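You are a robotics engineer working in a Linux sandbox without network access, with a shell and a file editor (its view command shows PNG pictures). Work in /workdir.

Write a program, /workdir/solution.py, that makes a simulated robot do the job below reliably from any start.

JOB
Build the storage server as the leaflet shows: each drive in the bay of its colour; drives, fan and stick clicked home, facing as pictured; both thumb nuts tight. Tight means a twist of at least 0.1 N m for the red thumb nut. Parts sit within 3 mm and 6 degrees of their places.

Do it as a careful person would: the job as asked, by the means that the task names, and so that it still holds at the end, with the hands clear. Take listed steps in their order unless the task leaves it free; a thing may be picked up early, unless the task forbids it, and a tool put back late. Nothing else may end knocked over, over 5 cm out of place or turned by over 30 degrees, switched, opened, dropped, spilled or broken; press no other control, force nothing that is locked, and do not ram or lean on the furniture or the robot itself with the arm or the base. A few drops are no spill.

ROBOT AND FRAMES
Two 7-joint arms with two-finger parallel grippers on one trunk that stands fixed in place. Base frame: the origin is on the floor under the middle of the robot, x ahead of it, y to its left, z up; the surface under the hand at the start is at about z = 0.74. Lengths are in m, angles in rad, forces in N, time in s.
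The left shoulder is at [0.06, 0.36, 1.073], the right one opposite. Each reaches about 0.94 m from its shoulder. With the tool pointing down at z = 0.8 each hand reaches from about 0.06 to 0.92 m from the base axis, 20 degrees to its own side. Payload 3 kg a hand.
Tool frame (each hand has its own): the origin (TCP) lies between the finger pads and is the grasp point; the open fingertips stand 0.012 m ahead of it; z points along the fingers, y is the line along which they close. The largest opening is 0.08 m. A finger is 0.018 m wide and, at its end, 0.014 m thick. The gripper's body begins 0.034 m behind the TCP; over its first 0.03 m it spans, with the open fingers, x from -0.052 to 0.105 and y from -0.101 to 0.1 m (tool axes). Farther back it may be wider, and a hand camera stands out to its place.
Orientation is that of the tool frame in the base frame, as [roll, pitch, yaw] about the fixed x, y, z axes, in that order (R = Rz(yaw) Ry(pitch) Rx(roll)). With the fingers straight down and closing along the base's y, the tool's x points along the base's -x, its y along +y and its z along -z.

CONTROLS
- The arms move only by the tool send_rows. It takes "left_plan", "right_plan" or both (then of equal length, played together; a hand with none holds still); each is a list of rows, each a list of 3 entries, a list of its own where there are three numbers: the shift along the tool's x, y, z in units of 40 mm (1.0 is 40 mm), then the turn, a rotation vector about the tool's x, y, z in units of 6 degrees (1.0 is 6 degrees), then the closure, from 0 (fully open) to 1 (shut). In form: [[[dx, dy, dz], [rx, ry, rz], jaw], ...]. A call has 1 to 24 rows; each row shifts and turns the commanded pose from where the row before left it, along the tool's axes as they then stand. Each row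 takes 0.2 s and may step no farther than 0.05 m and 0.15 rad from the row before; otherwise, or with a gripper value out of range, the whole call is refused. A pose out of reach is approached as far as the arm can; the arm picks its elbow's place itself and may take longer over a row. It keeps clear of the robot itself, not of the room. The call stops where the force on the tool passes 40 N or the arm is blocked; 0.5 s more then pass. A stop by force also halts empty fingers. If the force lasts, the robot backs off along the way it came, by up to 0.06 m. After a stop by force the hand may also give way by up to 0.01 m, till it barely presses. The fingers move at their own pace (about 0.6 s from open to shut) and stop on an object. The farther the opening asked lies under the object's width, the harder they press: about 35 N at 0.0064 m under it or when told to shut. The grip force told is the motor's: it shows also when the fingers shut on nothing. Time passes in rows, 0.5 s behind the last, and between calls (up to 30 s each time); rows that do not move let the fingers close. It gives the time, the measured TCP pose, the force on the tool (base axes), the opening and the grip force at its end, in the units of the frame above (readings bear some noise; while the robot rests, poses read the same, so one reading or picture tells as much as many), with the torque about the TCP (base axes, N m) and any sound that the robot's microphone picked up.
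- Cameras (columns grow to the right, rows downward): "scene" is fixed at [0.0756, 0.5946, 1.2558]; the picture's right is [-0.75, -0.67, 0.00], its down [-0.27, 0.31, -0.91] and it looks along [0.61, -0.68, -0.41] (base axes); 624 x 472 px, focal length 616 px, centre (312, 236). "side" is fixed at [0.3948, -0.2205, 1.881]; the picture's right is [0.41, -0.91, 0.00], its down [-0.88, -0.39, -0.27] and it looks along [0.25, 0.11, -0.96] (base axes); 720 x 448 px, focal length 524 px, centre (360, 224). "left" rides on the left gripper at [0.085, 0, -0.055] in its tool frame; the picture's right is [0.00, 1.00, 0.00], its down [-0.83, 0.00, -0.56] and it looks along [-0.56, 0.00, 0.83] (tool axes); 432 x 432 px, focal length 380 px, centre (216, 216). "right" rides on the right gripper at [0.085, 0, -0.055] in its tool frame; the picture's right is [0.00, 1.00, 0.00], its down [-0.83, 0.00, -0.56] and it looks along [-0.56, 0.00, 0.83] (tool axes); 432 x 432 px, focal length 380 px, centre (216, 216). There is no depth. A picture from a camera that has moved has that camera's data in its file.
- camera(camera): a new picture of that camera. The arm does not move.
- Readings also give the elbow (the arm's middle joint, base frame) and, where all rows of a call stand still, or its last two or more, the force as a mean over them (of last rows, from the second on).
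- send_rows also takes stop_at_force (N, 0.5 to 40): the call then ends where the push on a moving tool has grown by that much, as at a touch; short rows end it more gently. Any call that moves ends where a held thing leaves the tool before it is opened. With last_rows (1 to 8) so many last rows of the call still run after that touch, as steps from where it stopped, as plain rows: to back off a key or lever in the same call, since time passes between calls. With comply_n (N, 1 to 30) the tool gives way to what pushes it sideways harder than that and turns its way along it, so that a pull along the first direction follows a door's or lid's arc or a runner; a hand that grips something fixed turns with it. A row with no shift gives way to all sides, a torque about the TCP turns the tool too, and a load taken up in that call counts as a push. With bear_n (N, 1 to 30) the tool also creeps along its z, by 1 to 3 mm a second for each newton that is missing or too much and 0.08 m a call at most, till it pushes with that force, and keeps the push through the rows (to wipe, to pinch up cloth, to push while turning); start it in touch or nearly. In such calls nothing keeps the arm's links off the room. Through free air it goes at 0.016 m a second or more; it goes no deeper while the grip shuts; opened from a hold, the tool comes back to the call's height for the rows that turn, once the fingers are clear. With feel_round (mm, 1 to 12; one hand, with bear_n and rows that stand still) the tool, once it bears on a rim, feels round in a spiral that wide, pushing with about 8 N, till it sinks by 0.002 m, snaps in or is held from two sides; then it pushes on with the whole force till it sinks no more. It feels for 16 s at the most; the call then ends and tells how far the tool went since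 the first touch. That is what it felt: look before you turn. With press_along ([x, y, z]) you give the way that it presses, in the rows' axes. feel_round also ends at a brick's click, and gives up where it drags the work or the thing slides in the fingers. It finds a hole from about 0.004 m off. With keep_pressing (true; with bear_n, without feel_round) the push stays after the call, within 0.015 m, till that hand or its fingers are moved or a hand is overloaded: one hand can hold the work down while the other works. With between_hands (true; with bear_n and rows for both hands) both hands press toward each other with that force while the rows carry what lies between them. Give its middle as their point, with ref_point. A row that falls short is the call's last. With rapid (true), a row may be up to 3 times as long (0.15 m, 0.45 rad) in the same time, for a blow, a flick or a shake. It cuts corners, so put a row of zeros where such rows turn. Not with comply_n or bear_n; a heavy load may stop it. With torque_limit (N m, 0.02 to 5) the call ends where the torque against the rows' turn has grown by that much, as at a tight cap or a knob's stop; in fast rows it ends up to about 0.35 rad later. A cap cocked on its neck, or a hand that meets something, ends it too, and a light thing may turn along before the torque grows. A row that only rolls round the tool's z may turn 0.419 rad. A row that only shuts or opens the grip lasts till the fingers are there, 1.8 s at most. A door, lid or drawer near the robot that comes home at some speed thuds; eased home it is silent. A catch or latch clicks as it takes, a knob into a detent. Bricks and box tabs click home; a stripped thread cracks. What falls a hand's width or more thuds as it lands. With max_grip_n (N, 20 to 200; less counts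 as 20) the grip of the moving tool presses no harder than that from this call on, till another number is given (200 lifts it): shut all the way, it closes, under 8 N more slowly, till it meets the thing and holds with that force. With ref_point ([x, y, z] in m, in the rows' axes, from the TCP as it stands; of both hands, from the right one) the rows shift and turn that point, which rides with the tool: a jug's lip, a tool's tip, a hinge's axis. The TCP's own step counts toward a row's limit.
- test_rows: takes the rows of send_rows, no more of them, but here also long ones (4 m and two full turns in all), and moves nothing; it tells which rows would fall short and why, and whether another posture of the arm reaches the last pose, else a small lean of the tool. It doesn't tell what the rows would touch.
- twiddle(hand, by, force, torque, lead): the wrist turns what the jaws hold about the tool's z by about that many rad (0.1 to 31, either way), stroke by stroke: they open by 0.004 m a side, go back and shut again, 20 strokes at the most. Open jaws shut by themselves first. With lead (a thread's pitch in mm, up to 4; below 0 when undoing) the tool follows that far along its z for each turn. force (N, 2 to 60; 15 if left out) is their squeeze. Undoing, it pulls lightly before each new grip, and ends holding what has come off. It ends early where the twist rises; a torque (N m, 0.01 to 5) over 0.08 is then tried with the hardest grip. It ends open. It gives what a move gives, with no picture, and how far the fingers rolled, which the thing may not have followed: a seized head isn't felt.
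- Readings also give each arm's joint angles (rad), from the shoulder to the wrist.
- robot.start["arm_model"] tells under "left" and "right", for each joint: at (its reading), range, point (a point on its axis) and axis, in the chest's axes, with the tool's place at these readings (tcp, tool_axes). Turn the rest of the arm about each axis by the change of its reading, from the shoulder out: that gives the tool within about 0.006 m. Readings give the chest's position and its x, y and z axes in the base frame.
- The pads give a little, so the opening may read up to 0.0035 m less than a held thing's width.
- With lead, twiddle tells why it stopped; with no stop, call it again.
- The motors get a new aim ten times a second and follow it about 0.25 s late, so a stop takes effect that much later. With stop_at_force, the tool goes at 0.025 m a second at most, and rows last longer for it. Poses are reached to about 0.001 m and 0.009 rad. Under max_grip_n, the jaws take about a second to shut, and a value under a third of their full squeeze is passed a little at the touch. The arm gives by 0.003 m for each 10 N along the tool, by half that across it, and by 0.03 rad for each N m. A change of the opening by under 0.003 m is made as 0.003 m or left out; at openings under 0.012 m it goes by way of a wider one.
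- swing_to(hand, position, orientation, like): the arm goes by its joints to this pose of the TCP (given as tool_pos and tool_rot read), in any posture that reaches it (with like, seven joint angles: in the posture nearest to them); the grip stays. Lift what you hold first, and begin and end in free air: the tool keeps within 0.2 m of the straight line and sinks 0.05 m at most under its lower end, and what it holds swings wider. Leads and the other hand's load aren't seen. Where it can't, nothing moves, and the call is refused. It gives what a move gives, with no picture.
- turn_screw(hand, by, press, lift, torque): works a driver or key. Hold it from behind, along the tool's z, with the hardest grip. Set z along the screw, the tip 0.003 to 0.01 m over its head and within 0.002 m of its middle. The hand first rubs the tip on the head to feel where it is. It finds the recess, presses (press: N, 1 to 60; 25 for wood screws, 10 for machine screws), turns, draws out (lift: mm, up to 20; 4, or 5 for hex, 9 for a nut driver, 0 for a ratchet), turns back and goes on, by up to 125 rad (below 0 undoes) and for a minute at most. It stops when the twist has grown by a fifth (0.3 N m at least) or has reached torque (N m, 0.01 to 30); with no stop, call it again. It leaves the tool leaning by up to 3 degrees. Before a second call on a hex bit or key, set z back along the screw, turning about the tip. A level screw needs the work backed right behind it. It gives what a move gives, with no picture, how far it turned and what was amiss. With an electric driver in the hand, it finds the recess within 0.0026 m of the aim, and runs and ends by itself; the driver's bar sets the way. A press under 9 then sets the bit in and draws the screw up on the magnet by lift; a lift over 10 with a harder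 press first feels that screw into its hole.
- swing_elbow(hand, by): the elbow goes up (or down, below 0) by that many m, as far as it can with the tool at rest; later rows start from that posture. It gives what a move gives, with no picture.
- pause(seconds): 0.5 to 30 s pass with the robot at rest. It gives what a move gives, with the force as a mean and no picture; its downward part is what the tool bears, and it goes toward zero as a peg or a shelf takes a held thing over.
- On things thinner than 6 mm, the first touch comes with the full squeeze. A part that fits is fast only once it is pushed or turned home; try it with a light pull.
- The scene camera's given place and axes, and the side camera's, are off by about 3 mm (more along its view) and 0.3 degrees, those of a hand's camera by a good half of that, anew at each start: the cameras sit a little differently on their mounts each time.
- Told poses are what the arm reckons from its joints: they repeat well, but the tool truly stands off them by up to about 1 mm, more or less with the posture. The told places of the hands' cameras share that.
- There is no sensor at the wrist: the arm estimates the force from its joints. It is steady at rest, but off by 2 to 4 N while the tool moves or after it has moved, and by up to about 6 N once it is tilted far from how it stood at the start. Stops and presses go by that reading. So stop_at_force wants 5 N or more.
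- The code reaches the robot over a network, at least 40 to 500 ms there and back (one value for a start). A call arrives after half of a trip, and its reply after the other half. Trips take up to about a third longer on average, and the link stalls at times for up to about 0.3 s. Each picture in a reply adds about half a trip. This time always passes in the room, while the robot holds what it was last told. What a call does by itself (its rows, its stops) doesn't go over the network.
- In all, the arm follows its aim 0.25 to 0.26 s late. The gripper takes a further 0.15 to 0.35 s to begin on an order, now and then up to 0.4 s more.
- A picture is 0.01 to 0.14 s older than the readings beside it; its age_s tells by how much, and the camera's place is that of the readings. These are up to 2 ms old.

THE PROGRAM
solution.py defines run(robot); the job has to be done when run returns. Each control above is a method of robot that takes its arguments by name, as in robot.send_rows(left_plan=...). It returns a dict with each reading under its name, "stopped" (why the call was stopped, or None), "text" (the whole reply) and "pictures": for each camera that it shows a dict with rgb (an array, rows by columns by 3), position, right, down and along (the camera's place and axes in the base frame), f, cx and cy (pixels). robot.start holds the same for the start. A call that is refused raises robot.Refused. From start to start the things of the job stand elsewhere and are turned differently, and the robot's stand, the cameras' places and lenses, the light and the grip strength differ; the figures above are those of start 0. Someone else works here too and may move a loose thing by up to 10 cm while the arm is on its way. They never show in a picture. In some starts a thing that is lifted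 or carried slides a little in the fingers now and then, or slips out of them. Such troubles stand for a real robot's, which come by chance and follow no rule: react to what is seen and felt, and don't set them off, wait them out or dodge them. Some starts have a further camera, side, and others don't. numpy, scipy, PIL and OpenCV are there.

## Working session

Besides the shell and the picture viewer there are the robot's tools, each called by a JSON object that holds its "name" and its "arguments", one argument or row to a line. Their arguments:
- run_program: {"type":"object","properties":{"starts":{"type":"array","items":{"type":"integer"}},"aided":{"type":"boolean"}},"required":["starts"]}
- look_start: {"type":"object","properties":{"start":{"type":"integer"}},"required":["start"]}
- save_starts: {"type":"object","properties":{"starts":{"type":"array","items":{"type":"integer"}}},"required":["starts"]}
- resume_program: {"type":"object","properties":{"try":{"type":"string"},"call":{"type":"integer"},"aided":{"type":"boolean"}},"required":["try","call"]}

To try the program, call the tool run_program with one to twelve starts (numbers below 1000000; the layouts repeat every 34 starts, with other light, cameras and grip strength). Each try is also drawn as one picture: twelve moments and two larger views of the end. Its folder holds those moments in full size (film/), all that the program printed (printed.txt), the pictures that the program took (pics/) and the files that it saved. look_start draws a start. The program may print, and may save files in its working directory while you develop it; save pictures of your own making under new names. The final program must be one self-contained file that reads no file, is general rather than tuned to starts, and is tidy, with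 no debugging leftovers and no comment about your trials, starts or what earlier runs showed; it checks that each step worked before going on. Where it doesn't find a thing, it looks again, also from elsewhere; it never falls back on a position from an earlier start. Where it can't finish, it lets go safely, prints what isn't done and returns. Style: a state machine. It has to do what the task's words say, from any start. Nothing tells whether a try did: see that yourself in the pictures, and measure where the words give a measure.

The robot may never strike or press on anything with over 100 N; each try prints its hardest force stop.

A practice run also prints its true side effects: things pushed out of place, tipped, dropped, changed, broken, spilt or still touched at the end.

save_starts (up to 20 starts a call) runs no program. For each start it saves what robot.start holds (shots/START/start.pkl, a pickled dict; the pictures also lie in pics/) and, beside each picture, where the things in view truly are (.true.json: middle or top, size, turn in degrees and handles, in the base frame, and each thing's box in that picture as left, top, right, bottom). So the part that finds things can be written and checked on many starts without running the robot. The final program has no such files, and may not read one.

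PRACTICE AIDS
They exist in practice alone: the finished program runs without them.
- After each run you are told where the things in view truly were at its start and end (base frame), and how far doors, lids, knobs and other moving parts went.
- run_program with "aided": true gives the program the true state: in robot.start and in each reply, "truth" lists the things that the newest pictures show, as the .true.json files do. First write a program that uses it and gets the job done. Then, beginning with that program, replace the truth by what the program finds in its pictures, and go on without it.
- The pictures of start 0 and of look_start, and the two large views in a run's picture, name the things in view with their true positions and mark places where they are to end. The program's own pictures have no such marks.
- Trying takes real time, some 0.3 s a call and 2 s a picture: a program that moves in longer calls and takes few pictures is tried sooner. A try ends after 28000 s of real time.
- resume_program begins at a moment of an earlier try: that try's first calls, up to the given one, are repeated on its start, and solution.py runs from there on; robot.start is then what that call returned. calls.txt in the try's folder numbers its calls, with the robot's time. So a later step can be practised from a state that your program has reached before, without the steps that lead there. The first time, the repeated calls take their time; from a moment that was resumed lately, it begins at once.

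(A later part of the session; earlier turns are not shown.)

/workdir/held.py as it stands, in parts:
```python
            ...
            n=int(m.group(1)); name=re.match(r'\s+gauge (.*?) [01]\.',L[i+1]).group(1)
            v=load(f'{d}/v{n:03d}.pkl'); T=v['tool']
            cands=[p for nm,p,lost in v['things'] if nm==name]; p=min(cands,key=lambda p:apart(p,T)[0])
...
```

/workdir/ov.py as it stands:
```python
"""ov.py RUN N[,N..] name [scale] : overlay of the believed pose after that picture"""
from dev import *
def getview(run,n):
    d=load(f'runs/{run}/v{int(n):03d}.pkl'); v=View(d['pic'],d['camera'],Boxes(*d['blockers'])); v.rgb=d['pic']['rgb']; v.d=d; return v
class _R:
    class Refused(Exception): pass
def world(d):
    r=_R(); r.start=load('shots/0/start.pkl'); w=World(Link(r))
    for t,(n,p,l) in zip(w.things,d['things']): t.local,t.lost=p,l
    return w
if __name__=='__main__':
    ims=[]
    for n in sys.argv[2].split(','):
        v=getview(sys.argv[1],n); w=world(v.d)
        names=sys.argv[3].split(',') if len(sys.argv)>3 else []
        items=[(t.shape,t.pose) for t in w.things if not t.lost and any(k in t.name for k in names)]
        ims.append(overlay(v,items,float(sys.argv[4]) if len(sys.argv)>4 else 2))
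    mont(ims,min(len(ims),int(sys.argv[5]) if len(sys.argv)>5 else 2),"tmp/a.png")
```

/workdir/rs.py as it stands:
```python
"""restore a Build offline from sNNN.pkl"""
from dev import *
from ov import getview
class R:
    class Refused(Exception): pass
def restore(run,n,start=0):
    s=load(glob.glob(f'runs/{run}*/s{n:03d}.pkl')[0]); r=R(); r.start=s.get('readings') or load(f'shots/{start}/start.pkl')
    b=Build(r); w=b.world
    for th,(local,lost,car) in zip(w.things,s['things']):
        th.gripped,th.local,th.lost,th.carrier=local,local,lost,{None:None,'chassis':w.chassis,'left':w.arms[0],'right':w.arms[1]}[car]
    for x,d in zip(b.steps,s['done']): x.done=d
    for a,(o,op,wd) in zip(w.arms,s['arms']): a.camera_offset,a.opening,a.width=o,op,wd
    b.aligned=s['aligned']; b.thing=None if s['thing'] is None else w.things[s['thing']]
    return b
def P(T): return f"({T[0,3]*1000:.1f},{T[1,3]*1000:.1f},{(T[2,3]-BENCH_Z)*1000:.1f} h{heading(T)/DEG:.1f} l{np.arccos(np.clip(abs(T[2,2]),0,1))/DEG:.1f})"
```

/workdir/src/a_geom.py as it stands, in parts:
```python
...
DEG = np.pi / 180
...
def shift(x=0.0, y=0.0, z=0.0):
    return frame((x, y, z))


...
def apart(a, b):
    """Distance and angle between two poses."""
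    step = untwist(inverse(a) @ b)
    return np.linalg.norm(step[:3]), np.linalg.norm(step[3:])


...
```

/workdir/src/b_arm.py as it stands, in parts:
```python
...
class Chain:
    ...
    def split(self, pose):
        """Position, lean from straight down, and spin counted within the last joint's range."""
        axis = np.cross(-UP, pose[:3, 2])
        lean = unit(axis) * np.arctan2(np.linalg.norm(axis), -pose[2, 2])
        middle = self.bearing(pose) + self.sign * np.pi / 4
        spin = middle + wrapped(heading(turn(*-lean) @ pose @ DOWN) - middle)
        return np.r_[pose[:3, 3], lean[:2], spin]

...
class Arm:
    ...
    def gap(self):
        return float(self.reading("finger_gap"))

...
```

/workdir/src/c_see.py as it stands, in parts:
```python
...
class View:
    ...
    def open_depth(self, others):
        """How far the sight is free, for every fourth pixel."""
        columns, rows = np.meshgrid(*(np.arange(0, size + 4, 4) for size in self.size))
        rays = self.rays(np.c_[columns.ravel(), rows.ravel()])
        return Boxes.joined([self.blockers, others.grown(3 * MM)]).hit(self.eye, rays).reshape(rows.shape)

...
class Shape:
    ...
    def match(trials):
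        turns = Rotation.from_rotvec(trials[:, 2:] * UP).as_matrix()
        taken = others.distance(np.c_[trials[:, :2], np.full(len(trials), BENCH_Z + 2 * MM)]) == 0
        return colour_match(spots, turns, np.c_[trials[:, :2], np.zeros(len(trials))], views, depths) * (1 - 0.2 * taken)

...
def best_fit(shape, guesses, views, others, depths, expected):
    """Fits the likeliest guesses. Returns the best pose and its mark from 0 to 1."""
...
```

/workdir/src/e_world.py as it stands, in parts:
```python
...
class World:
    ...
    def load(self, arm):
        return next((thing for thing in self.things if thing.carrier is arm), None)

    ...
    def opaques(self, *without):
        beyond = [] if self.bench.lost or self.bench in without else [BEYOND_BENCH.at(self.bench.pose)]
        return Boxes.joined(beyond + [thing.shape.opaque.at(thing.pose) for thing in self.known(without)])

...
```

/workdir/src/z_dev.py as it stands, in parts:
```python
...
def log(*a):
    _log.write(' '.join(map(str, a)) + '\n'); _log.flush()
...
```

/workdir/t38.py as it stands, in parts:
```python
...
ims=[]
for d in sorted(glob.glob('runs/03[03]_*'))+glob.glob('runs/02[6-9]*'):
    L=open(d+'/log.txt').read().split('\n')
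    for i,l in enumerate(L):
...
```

View /workdir/tmp/a.png

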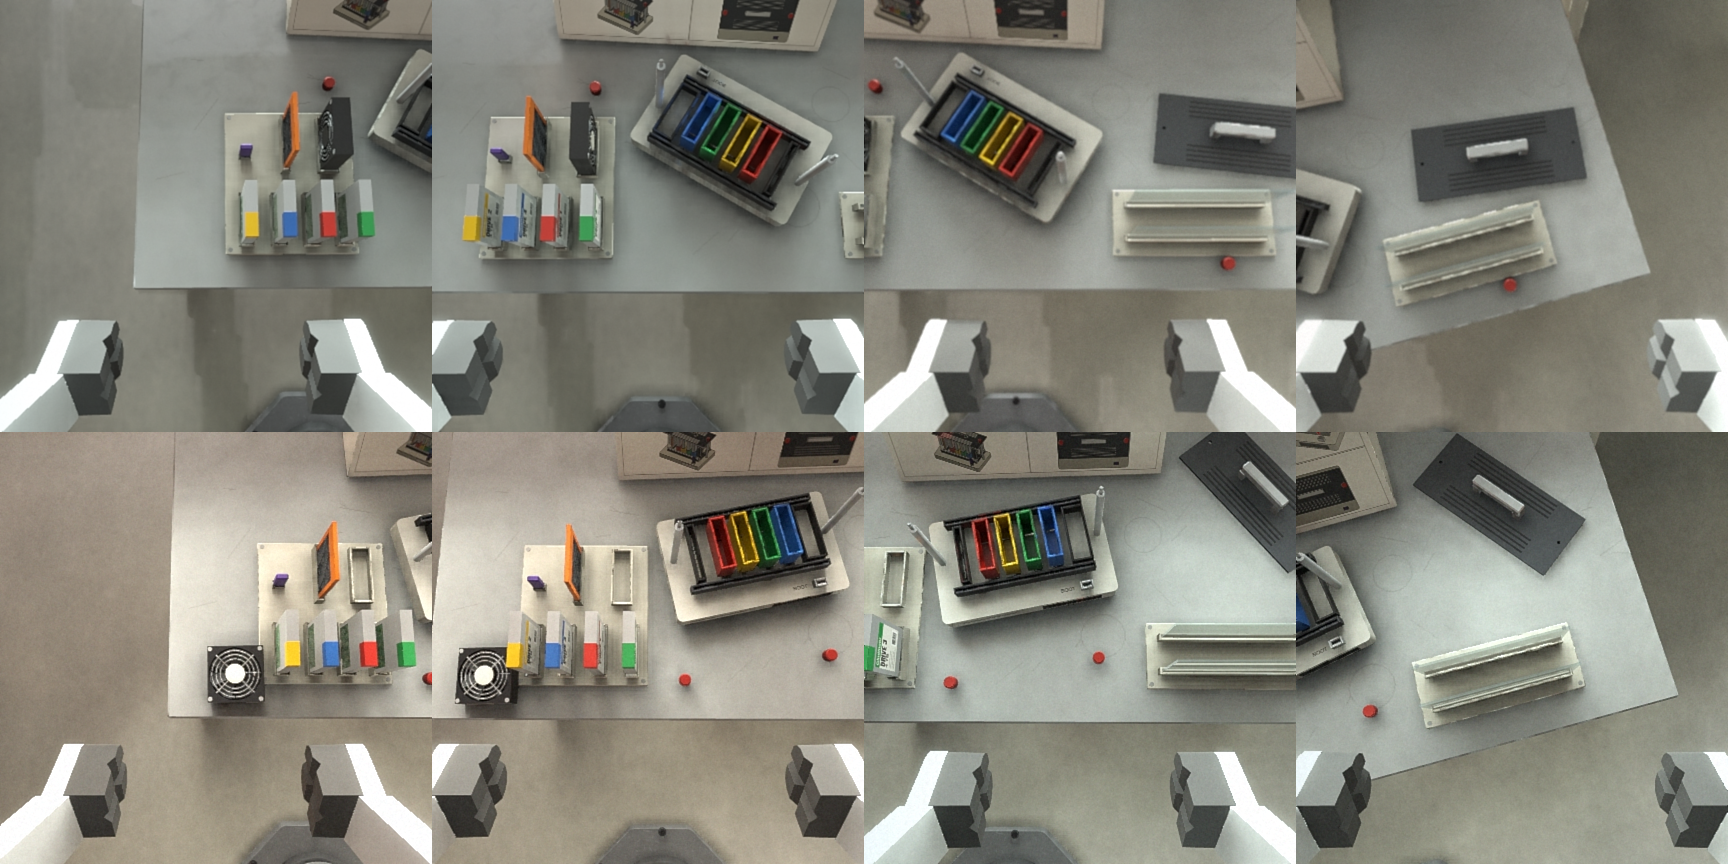

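```bash
cd /workdir && cat > t40.py <<'E'
from rs import *
import re
for d in sorted(glob.glob('runs/03[03]_*')):
    L=open(d+'/log.txt').read().split('\n')
    for i,l in enumerate(L):
        if "force': 25}" in l and "force': 25}" not in L[i-1] and "gap" in l:
            k=i
            while "force': 25}" in L[k+1]: k+=1
            n=int(re.match(r'   #(\d+)',L[i-1]).group(1))-1
            try: v=load(f'{d}/v{n:03d}.pkl')
            except: continue
            m=re.search(r'\(([-\d.]+),([-\d.]+),([-\d.]+) h([-\d.]+) l([-\d.]+)',L[i-2]); 
            t=[t for t in v['truth'] if 'fan' in t['name']][0]
            f=lambda s:re.search(r'p(\[.*?\]) F(\[.*?\]) gap([\d.]+)',re.sub(' +',' ',s)).groups()
            T=v['tool']; lean=np.arccos(-T[2,2])/DEG; roll=np.arcsin(T[2,1])/DEG
            print(d[-2:],n,'MISS' if 'TROUBLE' in L[k+1] else 'ok  ',f'lean{lean:.0f} roll{roll:.1f} yaw{(np.arctan2(T[1,1],T[0,1])/DEG-t["yaw"]+45)%90-45:.1f} tilt{t["tilt"]}',*[' '.join(f(L[j])[1:]) for j in range(i,k+1)],f(L[k])[0],'STOP' if 'stopped' in L[k] else '')
E
python t40.py
```

```text
34 128 ok   lean1 roll-0.2 yaw-0.3 tilt90 [0.3 2.5 2.6] 79.9 [1. 0.3 1.4] 79.9 [700.4 295.7 22.7] 
40 106 ok   lean6 roll-0.2 yaw-0.0 tilt95 [-1.2 -1.9 4.1] 79.9 [-5. -2.4 17.9] 80.1 [794. 381.2 37.2] 
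40 116 ok   lean4 roll1.5 yaw34.9 tilt93 [-2.3 -2.7 3.9] 80.1 [ 0.7 -2. 3.8] 80.1 [797.9 371.8 28.9] 
46 146 ok   lean3 roll-2.5 yaw44.5 tilt92 [ 1.4 -0.1 2.9] 80.1 [0.6 2.5 9.9] 80.1 [585. 379.7 29.8] 
58 88 ok   lean4 roll-0.3 yaw-9.0 tilt93 [-1.5 3.9 6.2] 80.1 [-2. 5.8 13.4] 80.1 [802.6 286.7 33.7] 
71 162 ok   lean30 roll0.1 yaw0.0 tilt90 [2.5 0.3 3.6] 79.9 [1.3 0.9 8.8] 79.9 [846. 206.9 30.8] 
83 24 ok   lean1 roll-0.8 yaw-0.1 tilt90 [-0.8 -0.9 1.3] 79.9 [-0.6 -0.7 -0.1] 79.9 [580.4 -15.6 30.2] STOP
85 181 MISS lean1 roll0.9 yaw-43.4 tilt88 [-2.2 1. 6.2] 80.0 [-7.6 1.3 24.7] 80.0 [667.2 241.5 36.3] 
85 189 ok   lean0 roll-0.4 yaw-0.7 tilt90 [ 0.3 -0.3 0.1] 80.0 [1.4 0.8 2.5] 80.0 [666.2 247. 27.9] 
88 109 ok   lean3 roll-0.6 yaw-0.2 tilt90 [0.1 1.4 0.9] 80.1 [0.1 1.5 5.3] 80.1 [607.6 262.8 27.1] 
89 190 MISS lean30 roll1.3 yaw0.4 tilt90 [0.8 1.5 3.2] 79.9 [-0.8 3.3 17.1] 79.9 [907.2 293.9 38.9] 
89 198 MISS lean30 roll0.2 yaw1.5 tilt90 [3.5 0.4 1.9] 79.9 [ 0.3 3.5 16.4] 79.9 [904.4 289.5 38.5] 
89 206 MISS lean30 roll0.2 yaw1.8 tilt90 [1.8 1.8 4.3] 79.9 [-3.1 2.3 18.3] 79.9 [900.9 285. 39. ] 
89 214 ok   lean30 roll-0.1 yaw1.6 tilt90 [1.1 0.1 3.5] 79.9 [ 1.2 -0.5 1.5] 79.9 [896.1 281. 26.4] 
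90 30 MISS lean1 roll0.4 yaw-0.2 tilt90 [-1.1 -0.4 3.9] 79.8 [-4. -4.2 22.3] 80.2 [632.4 38.4 35.3] 
90 38 MISS lean1 roll0.2 yaw0.3 tilt90 [-3.8 -0.5 6.1] 79.4 [-3. -0.5 -0.8] 79.8 [634. 37.5 35.8] STOP
90 46 MISS lean1 roll0.5 yaw0.4 tilt90 [-4.7 -3.9 8.3] 79.0 [-13.3 -9.3 28.9] 77.9 [637.9 37.4 38.4] 
90 60 ok   lean1 roll0.1 yaw-0.3 tilt90 [-2.9 -0.4 4.8] 79.8 [ 0.1 0.3 -1.1] 80.2 [621.7 2.2 29.9] STOP
93 19 ok   lean1 roll-0.1 yaw-0.1 tilt90 [ 2.2 -2.6 5.8] 79.8 [ 0.4 -2.1 1.7] 80.0 [643.8 -57.8 22.6] 
96 19 ok   lean29 roll0.1 yaw0.0 tilt90 [0.4 0.4 0.7] 79.8 [ 2.9 -0.4 3.8] 80.0 [816.2 88.5 30.7] 
99 141 MISS lean4 roll-0.4 yaw-6.0 tilt93 [-3.8 -1.1 4.9] 79.7 [-6.4 -0.2 23.7] 79.9 [664. 264.6 37.2] 
99 149 ok   lean4 roll-0.7 yaw-7.2 tilt93 [-1.2 1.2 4.5] 79.9 [-0.1 0.9 3.3] 80.1 [665.2 263.6 25.4] 
```

```bash
cd /workdir && cat > t41.py <<'E'
from rs import *
from ov import world
import re,collections
res=collections.defaultdict(list)
for d in sorted(glob.glob('runs/033_*')):
    L=open(d+'/log.txt').read().split('\n')
    for i,l in enumerate(L):
        if l.startswith('CHECK') and 'picture' in L[i+1]:
            n=int(re.match(r'   #(\d+)',L[i+1]).group(1)); name=l[6:]
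            v=getview(d[5:],n); w=world(v.d)
            th=min((t for t in w.things if t.name==name),key=lambda p:apart(p.pose,v.d['tool'])[0])
            others=w.opaques(th); depths=[v.open_depth(others)]
            p,m=best_fit(th.shape,[th.pose],[v],others,depths,True); e=apart(p,th.pose)
            # absent: same thing 60 mm higher / aside
            p2,m2=best_fit(th.shape,[shift(0.0,0,0.025)@th.pose],[v],others,depths,True)
            res[name.split()[-1]].append(f"{m*100:.0f}/{e[0]*1000:.0f}/{m2*100:.0f}")
for k,v in res.items(): print(k,' '.join(v))
E
python t41.py
```

```text
drive 76/1/34 77/2/20 77/3/30 80/2/37 83/2/38 85/2/29 87/2/32 86/1/24 84/2/31 83/2/40 84/2/41 80/3/52 77/2/50 82/2/35 86/2/40 84/2/32 85/2/32 87/2/20 87/2/31 86/2/34 87/2/32 84/2/20 88/2/38 86/2/26 84/2/30 83/2/37 87/2/38 83/2/39 85/2/39 85/2/39 78/2/26 78/2/49 86/2/30 83/2/29
fan 70/0/34 74/1/23 74/1/26 72/1/19 71/1/48 75/1/43 73/1/26
filter 75/2/19 82/0/11 84/0/13 78/1/21 75/1/18 79/1/20 84/2/12
panel 59/8/56 56/5/47 55/8/55 56/2/48 62/2/54 60/4/53 59/9/55 60/20/49 62/9/53 58/4/49 59/6/55 58/0/51
lid 64/1/33 59/1/32 63/1/35 66/1/35 61/1/35 79/1/47
nut 83/1/7 77/3/6 81/2/3 83/2/7 82/1/7 79/5/3 81/1/7 80/1/4 83/1/8
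stick 47/0/25 61/1/46 51/1/40 51/1/17
```

```bash
cd /workdir && wc -l src/*.py && cat src/a_geom.py src/b_arm.py
```

```text
  130 src/a_geom.py
  195 src/b_arm.py
  359 src/c_see.py
  162 src/d_shapes.py
  253 src/e_world.py
  269 src/f_plan.py
  434 src/g_job.py
   91 src/z_dev.py
 1893 total
import contextlib
import enum
import itertools
from collections import namedtuple

import cv2
import numpy as np
from scipy.spatial.transform import Rotation

MM = 0.001
DEG = np.pi / 180
UP = np.array([0.0, 0.0, 1.0])
BENCH_Z = 0.74
SIDES = ("left", "right")


# ---------------------------------------------------------------- geometry

def frame(position=(0, 0, 0), rotation=None):
    pose = np.eye(4)
    pose[:3, 3] = position
    if rotation is not None:
        pose[:3, :3] = rotation
    return pose


def shift(x=0.0, y=0.0, z=0.0):
    return frame((x, y, z))


def turn(x=0.0, y=0.0, z=0.0):
    """The pose turned by this rotation vector."""
    return frame(rotation=cv2.Rodrigues(np.array([x, y, z], float))[0])


def inverse(pose):
    return frame(-pose[:3, :3].T @ pose[:3, 3], pose[:3, :3].T)


def place(pose, points):
    return np.asarray(points) @ pose[:3, :3].T + pose[:3, 3]


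def unit(vectors):
    return vectors / (np.linalg.norm(vectors, axis=-1, keepdims=True) + 1e-12)


def rotation_vector(pose):
    return Rotation.from_matrix(pose[:3, :3]).as_rotvec()


def twist(step):
    return shift(*step[:3]) @ turn(*step[3:])


def untwist(pose):
    return np.r_[pose[:3, 3], rotation_vector(pose)]


def apart(a, b):
    """Distance and angle between two poses."""
    step = untwist(inverse(a) @ b)
    return np.linalg.norm(step[:3]), np.linalg.norm(step[3:])


def heading(pose):
    return np.arctan2(pose[1, 0], pose[0, 0])


def wrapped(angle):
    return (angle + np.pi) % (2 * np.pi) - np.pi


class Boxes:
    """Oriented boxes: centres, axes (as columns) and half sizes."""

    def __init__(self, centre=(), axes=(), half=()):
        self.centre = np.reshape(centre, (-1, 3))
        self.axes = np.reshape(axes, (-1, 3, 3))
        self.half = np.reshape(half, (-1, 3))

    @classmethod
    def spanning(cls, spans):
        """Boxes from their x, y and z spans in mm."""
        spans = np.reshape(spans, (-1, 3, 2)) * MM
        return cls(spans.mean(2), [np.eye(3)] * len(spans), np.ptp(spans, axis=2) / 2)

    @classmethod
    def joined(cls, groups):
        groups = [cls(), *groups]
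        return cls(*(np.concatenate([getattr(g, key) for g in groups]) for key in ("centre", "axes", "half")))

    def at(self, pose):
        return Boxes(place(pose, self.centre), pose[:3, :3] @ self.axes, self.half)

    def grown(self, by):
        return Boxes(self.centre, self.axes, np.maximum(self.half + by, 0.1 * MM))

    def corners(self):
        signs = np.array(list(itertools.product((-1, 1), repeat=3)))
        return self.centre[:, None] + np.einsum("bij,bkj->bki", self.axes, signs * self.half[:, None])

    def distance(self, points):
        """Distance from each point to the nearest box."""
        local = np.einsum("bji,pbj->pbi", self.axes, np.asarray(points)[:, None] - self.centre)
        return np.linalg.norm(np.maximum(np.abs(local) - self.half, 0), axis=2).min(1, initial=1.0)

    def hit(self, eye, rays):
        """After how many of its own lengths each ray from the eye meets a box."""
        start = np.float32(np.einsum("bji,bj->ib", self.axes, eye - self.centre))[..., None]
        slope = 1 / (np.float32(self.axes.transpose(2, 0, 1)) @ np.float32(rays.T) + 1e-12)
        middle, half = -start * slope, np.float32(self.half.T)[..., None] * np.abs(slope)
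        enter, leave = (middle - half).max(0), (middle + half).min(0)
        return np.where((enter < leave) & (leave > 0), enter, np.inf).min(0, initial=np.inf)

    def gap(self, other):
        """A lower bound of the distance to other boxes, by separating axes; below 0 they overlap."""
        offset = other.centre[None] - self.centre[:, None]
        radii = np.linalg.norm(self.half, axis=1)[:, None] + np.linalg.norm(other.half, axis=1)
        i, j = np.nonzero(np.linalg.norm(offset, axis=2) - radii < 0.05)
        if not len(i):
            return 0.05
        a, b = self.axes[i].transpose(0, 2, 1), other.axes[j].transpose(0, 2, 1)
        crossed = np.cross(a[:, :, None], b[:, None]).reshape(-1, 9, 3)
        ways = unit(np.concatenate([a, b, crossed, offset[i, j, None]], axis=1))
        reach = (np.abs(ways @ self.axes[i]) @ self.half[i, :, None]
                 + np.abs(ways @ other.axes[j]) @ other.half[j, :, None])
        gaps = (np.abs(ways @ offset[i, j, :, None]) - reach)[..., 0]
        gaps[np.linalg.norm(ways, axis=2) < 0.5] = -1
        return min(0.05, gaps.max(1).min())


# ---------------------------------------------------------------- the arms

class Trouble(Exception):
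    """A step did not work out."""


DOWN = turn(y=np.pi)
CAMERA = shift(0.085, 0, -0.055) @ frame(rotation=np.transpose([[0, 1, 0], [-0.8267, 0, -0.5627], [-0.5627, 0, 0.8267]]))
FULL_OPENING = 0.08
FINGERTIP = 0.012


def finger_boxes(opening):
    inner = opening / 2 / MM
    steps = ((9.3, 14.5, -6, 12), (9.5, 17.3, -9, -6), (10, 19.7, -13, -9), (10, 22.6, -18, -13), (10.5, 26.5, -34, -18))
    return Boxes.spanning([[(-half, half), (sign * inner, sign * (inner + thick)), (back, front)]
                           for sign in (-1, 1) for half, thick, back, front in steps])


PALM = Boxes.spanning([[(-22, 22), (-103, 103), (-50, -34)], [(-31, 31), (-103, 103), (-110, -50)],
                       [(-52, -30), (-16, 16), (-83, -45)], [(78, 108), (-16, 16), (-85, -48)],
                       [(30, 90), (-16, 16), (-100, -68)], [(-44, 44), (-44, 44), (-290, -110)]])


def rod(start, end, radius):
    along = unit(end - start)
    across = unit(np.cross(along, UP + 1e-3))
    axes = np.transpose([along, across, np.cross(along, across)])
    return Boxes((start + end) / 2, axes, [np.linalg.norm(end - start) / 2 + radius, radius, radius])


class Chain:
    """Kinematics of one arm, for many poses at once."""

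    def __init__(self, model, chest, side):
        self.rest = np.array(model["at"])
        self.low, self.high = np.transpose(model["range"]) + [[0.08], [-0.08]]
        self.low[3] = 0.75
        self.points = place(chest, model["point"])
        self.axes = unit(np.array(model["axis"])) @ chest[:3, :3].T
        self.tool = chest @ frame(model["tcp"], Rotation.from_matrix(np.transpose(model["tool_axes"])).as_matrix())
        self.sign = 1 if side == "right" else -1

    def forward(self, joints):
        """Tool poses, joint points and joint axes."""
        moved = np.tile(np.eye(4), (len(joints), 1, 1))
        points, axes = [], []
        for point, axis, angle in zip(self.points, self.axes, (joints - self.rest).T):
            points.append(moved[:, :3, :3] @ point + moved[:, :3, 3])
            axes.append(moved[:, :3, :3] @ axis)
            step = np.tile(np.eye(4), (len(joints), 1, 1))
            step[:, :3, :3] = Rotation.from_rotvec(angle[:, None] * axis).as_matrix()
            step[:, :3, 3] = point - step[:, :3, :3] @ point
            moved = moved @ step
        return moved @ self.tool, np.stack(points, 1), np.stack(axes, 1)

    def bearing(self, pose):
        wrist = place(pose, [0, 0, -0.207]) - self.points[0]
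        return np.arctan2(wrist[1], wrist[0])

    def split(self, pose):
        """Position, lean from straight down, and spin counted within the last joint's range."""
        axis = np.cross(-UP, pose[:3, 2])
        lean = unit(axis) * np.arctan2(np.linalg.norm(axis), -pose[2, 2])
        middle = self.bearing(pose) + self.sign * np.pi / 4
        spin = middle + wrapped(heading(turn(*-lean) @ pose @ DOWN) - middle)
        return np.r_[pose[:3, 3], lean[:2], spin]

    def between(self, start, goal, step):
        """Poses from start to goal, turning the way round that the wrist can."""
        a, b = self.split(start), self.split(goal)
        angle = np.linalg.norm(b[3:5] - a[3:5]) + abs(b[5] - a[5])
        count = int(max(np.linalg.norm(b[:3] - a[:3]) / step, angle / min(3.5 * step, 0.14))) + 1
        return [shift(*c[:3]) @ turn(*c[3:5]) @ turn(z=c[5]) @ DOWN for c in np.linspace(a, b, count + 1)[1:]]

    def solve(self, poses):
        """Joint angles with the elbow up, and a strain that is infinite for poses out of reach."""
        goals = np.array(poses)
        bearing = np.array([self.bearing(pose) for pose in poses])
        spin = np.array([self.split(pose)[5] for pose in poses])
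        joints = np.tile([0, 0.4, 0, 1.6, 0, 1.0, 0], (len(goals), 1))
        joints[:, 0], joints[:, 6] = self.sign * bearing, self.sign * (bearing - spin)
        for gain in [0.3] * 14 + [0.0] * 6:
            joints = np.clip(joints, self.low, self.high)
            tools, points, axes = self.forward(joints)
            error = np.c_[goals[:, :3, 3] - tools[:, :3, 3],
                          0.2 * Rotation.from_matrix(goals[:, :3, :3] @ tools[:, :3, :3].transpose(0, 2, 1)).as_rotvec()]
            slope = np.concatenate([np.cross(axes, tools[:, None, :3, 3] - points), 0.2 * axes], axis=2)
            pull = -gain * joints * [0, 0, 1, 0, 0.3, 0, 0]
            rest = error - np.einsum("njk,nj->nk", slope, pull)
            solved = np.linalg.solve(slope.transpose(0, 2, 1) @ slope + 2e-4 * np.eye(6), rest[..., None])
            joints = joints + np.clip(pull + (slope @ solved)[..., 0], -0.4, 0.4)
        room = np.minimum(joints - self.low, self.high - joints)
        strain = np.exp(-np.maximum(room, 0) / 0.25).sum(1)
        return joints, np.where(np.linalg.norm(error, axis=1) < 1.5 * MM, strain, np.inf)

    def links(self, joints):
        """Boxes round the upper arm, forearm and wrist, for each set of joint angles."""
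        tools, points, _ = self.forward(joints)
        return [Boxes.joined([rod(p[1], p[3], 0.065), rod(p[3], p[4], 0.055), rod(p[4], place(tool, [0, 0, -0.207]), 0.045)])
                for tool, p in zip(tools, points)]

    def wrist_gaps(self, joints, obstacles):
        """How far the wrist and the fork on its inner side stay from the obstacles."""
        _, points, axes = self.forward(joints)
        inward, back = self.sign * axes[:, 5], unit(points[:, 3] - points[:, 4])
        balls = ((-0.01, 0, 0.052), (0.04, 0, 0.052), (0.085, 0, 0.046), (0.08, 0.07, 0.046), (0.06, 0.13, 0.05), (0.01, 0.19, 0.06))
        return np.min([obstacles.distance(points[:, 4] + aside * inward + behind * back) - radius for aside, behind, radius in balls], 0)


class Link:
    """The robot and its newest readings."""

    def __init__(self, robot):
        self.robot = robot
        self.readings = dict(robot.start)
        self.clicked = False

    def call(self, control, **arguments):
        try:
            reply = getattr(self.robot, control)(**arguments)
        except self.robot.Refused as refusal:
            raise Trouble(f"{control} was refused: {refusal}") from refusal
        self.readings.update(reply)
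        self.clicked |= "snap" in reply["text"]
        return reply


class Arm:
    """One arm: its readings, its room in space and its plain moves."""

    def __init__(self, link, side):
        self.link, self.side = link, side
        start = link.readings
        chest = frame(start["chest position"], np.transpose(start["chest axes"]))
        self.chain = Chain(start["arm_model"][side], chest, side)
        self.opening = min(self.gap, FULL_OPENING)
        self.camera_offset = None
        self.exact = None
        self.width = 0.0

    def reading(self, name):
        return np.array(self.link.readings[f"{self.side}_{name}"], float)

    @property
    def pose(self):
        """The tool's pose: as the newest picture tells it, which is the finer measure, until the arm moves."""
        if self.exact is not None:
            return self.exact
        return frame(self.reading("tool_pos"), Rotation.from_euler("xyz", self.reading("tool_rot")).as_matrix())

    @property
    def gap(self):
        return float(self.reading("finger_gap"))

    @property
    def empty(self):
        """Whether the jaws have shut farther than the thing that they held would let them."""
        return self.gap < max(self.width - 4 * MM, 0.4 * self.width)

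    def hand(self, opening=None):
        """Boxes round the hand, in the tool frame."""
        return Boxes.joined([PALM, finger_boxes(self.gap if opening is None else opening)])

    def body(self):
        return Boxes.joined([self.hand().at(self.pose), *self.chain.links(self.reading("joint angles")[None])])

    def send(self, steps, **options):
        """Sends steps given in the tool frame, and returns the reply."""
        closure = float(np.clip(1 - self.opening / FULL_OPENING, 0, 1))
        rows = [[(step[:3] / 0.04).tolist(), (step[3:] / (6 * DEG)).tolist(), closure] for step in map(untwist, steps)]
        self.exact = None
        return self.link.call("send_rows", **{f"{self.side}_plan": rows}, **options)

    def follow(self, poses, **options):
        """Runs through the poses, and returns why it was stopped, if it was."""
        steps = [inverse(a) @ b for a, b in zip([self.pose, *poses], poses)]
        for first in range(0, len(steps), 24):
            stopped = self.send(steps[first:first + 24], **options)["stopped"]
            if stopped:
                return stopped
            if apart(self.pose, poses[:first + 24][-1])[0] > 0.02:
                return "out of reach"
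        return None

    def creep(self, corners, force):
        """Goes slowly from corner to corner, and stops where the push grows by this force."""
        corners = [self.pose, *corners]
        return self.follow([pose for a, b in zip(corners, corners[1:]) for pose in self.chain.between(a, b, 2 * MM) + [b]], stop_at_force=force)

    def set_opening(self, opening, **options):
        self.opening = opening
        return self.send([np.eye(4)] * 2, **options)
```

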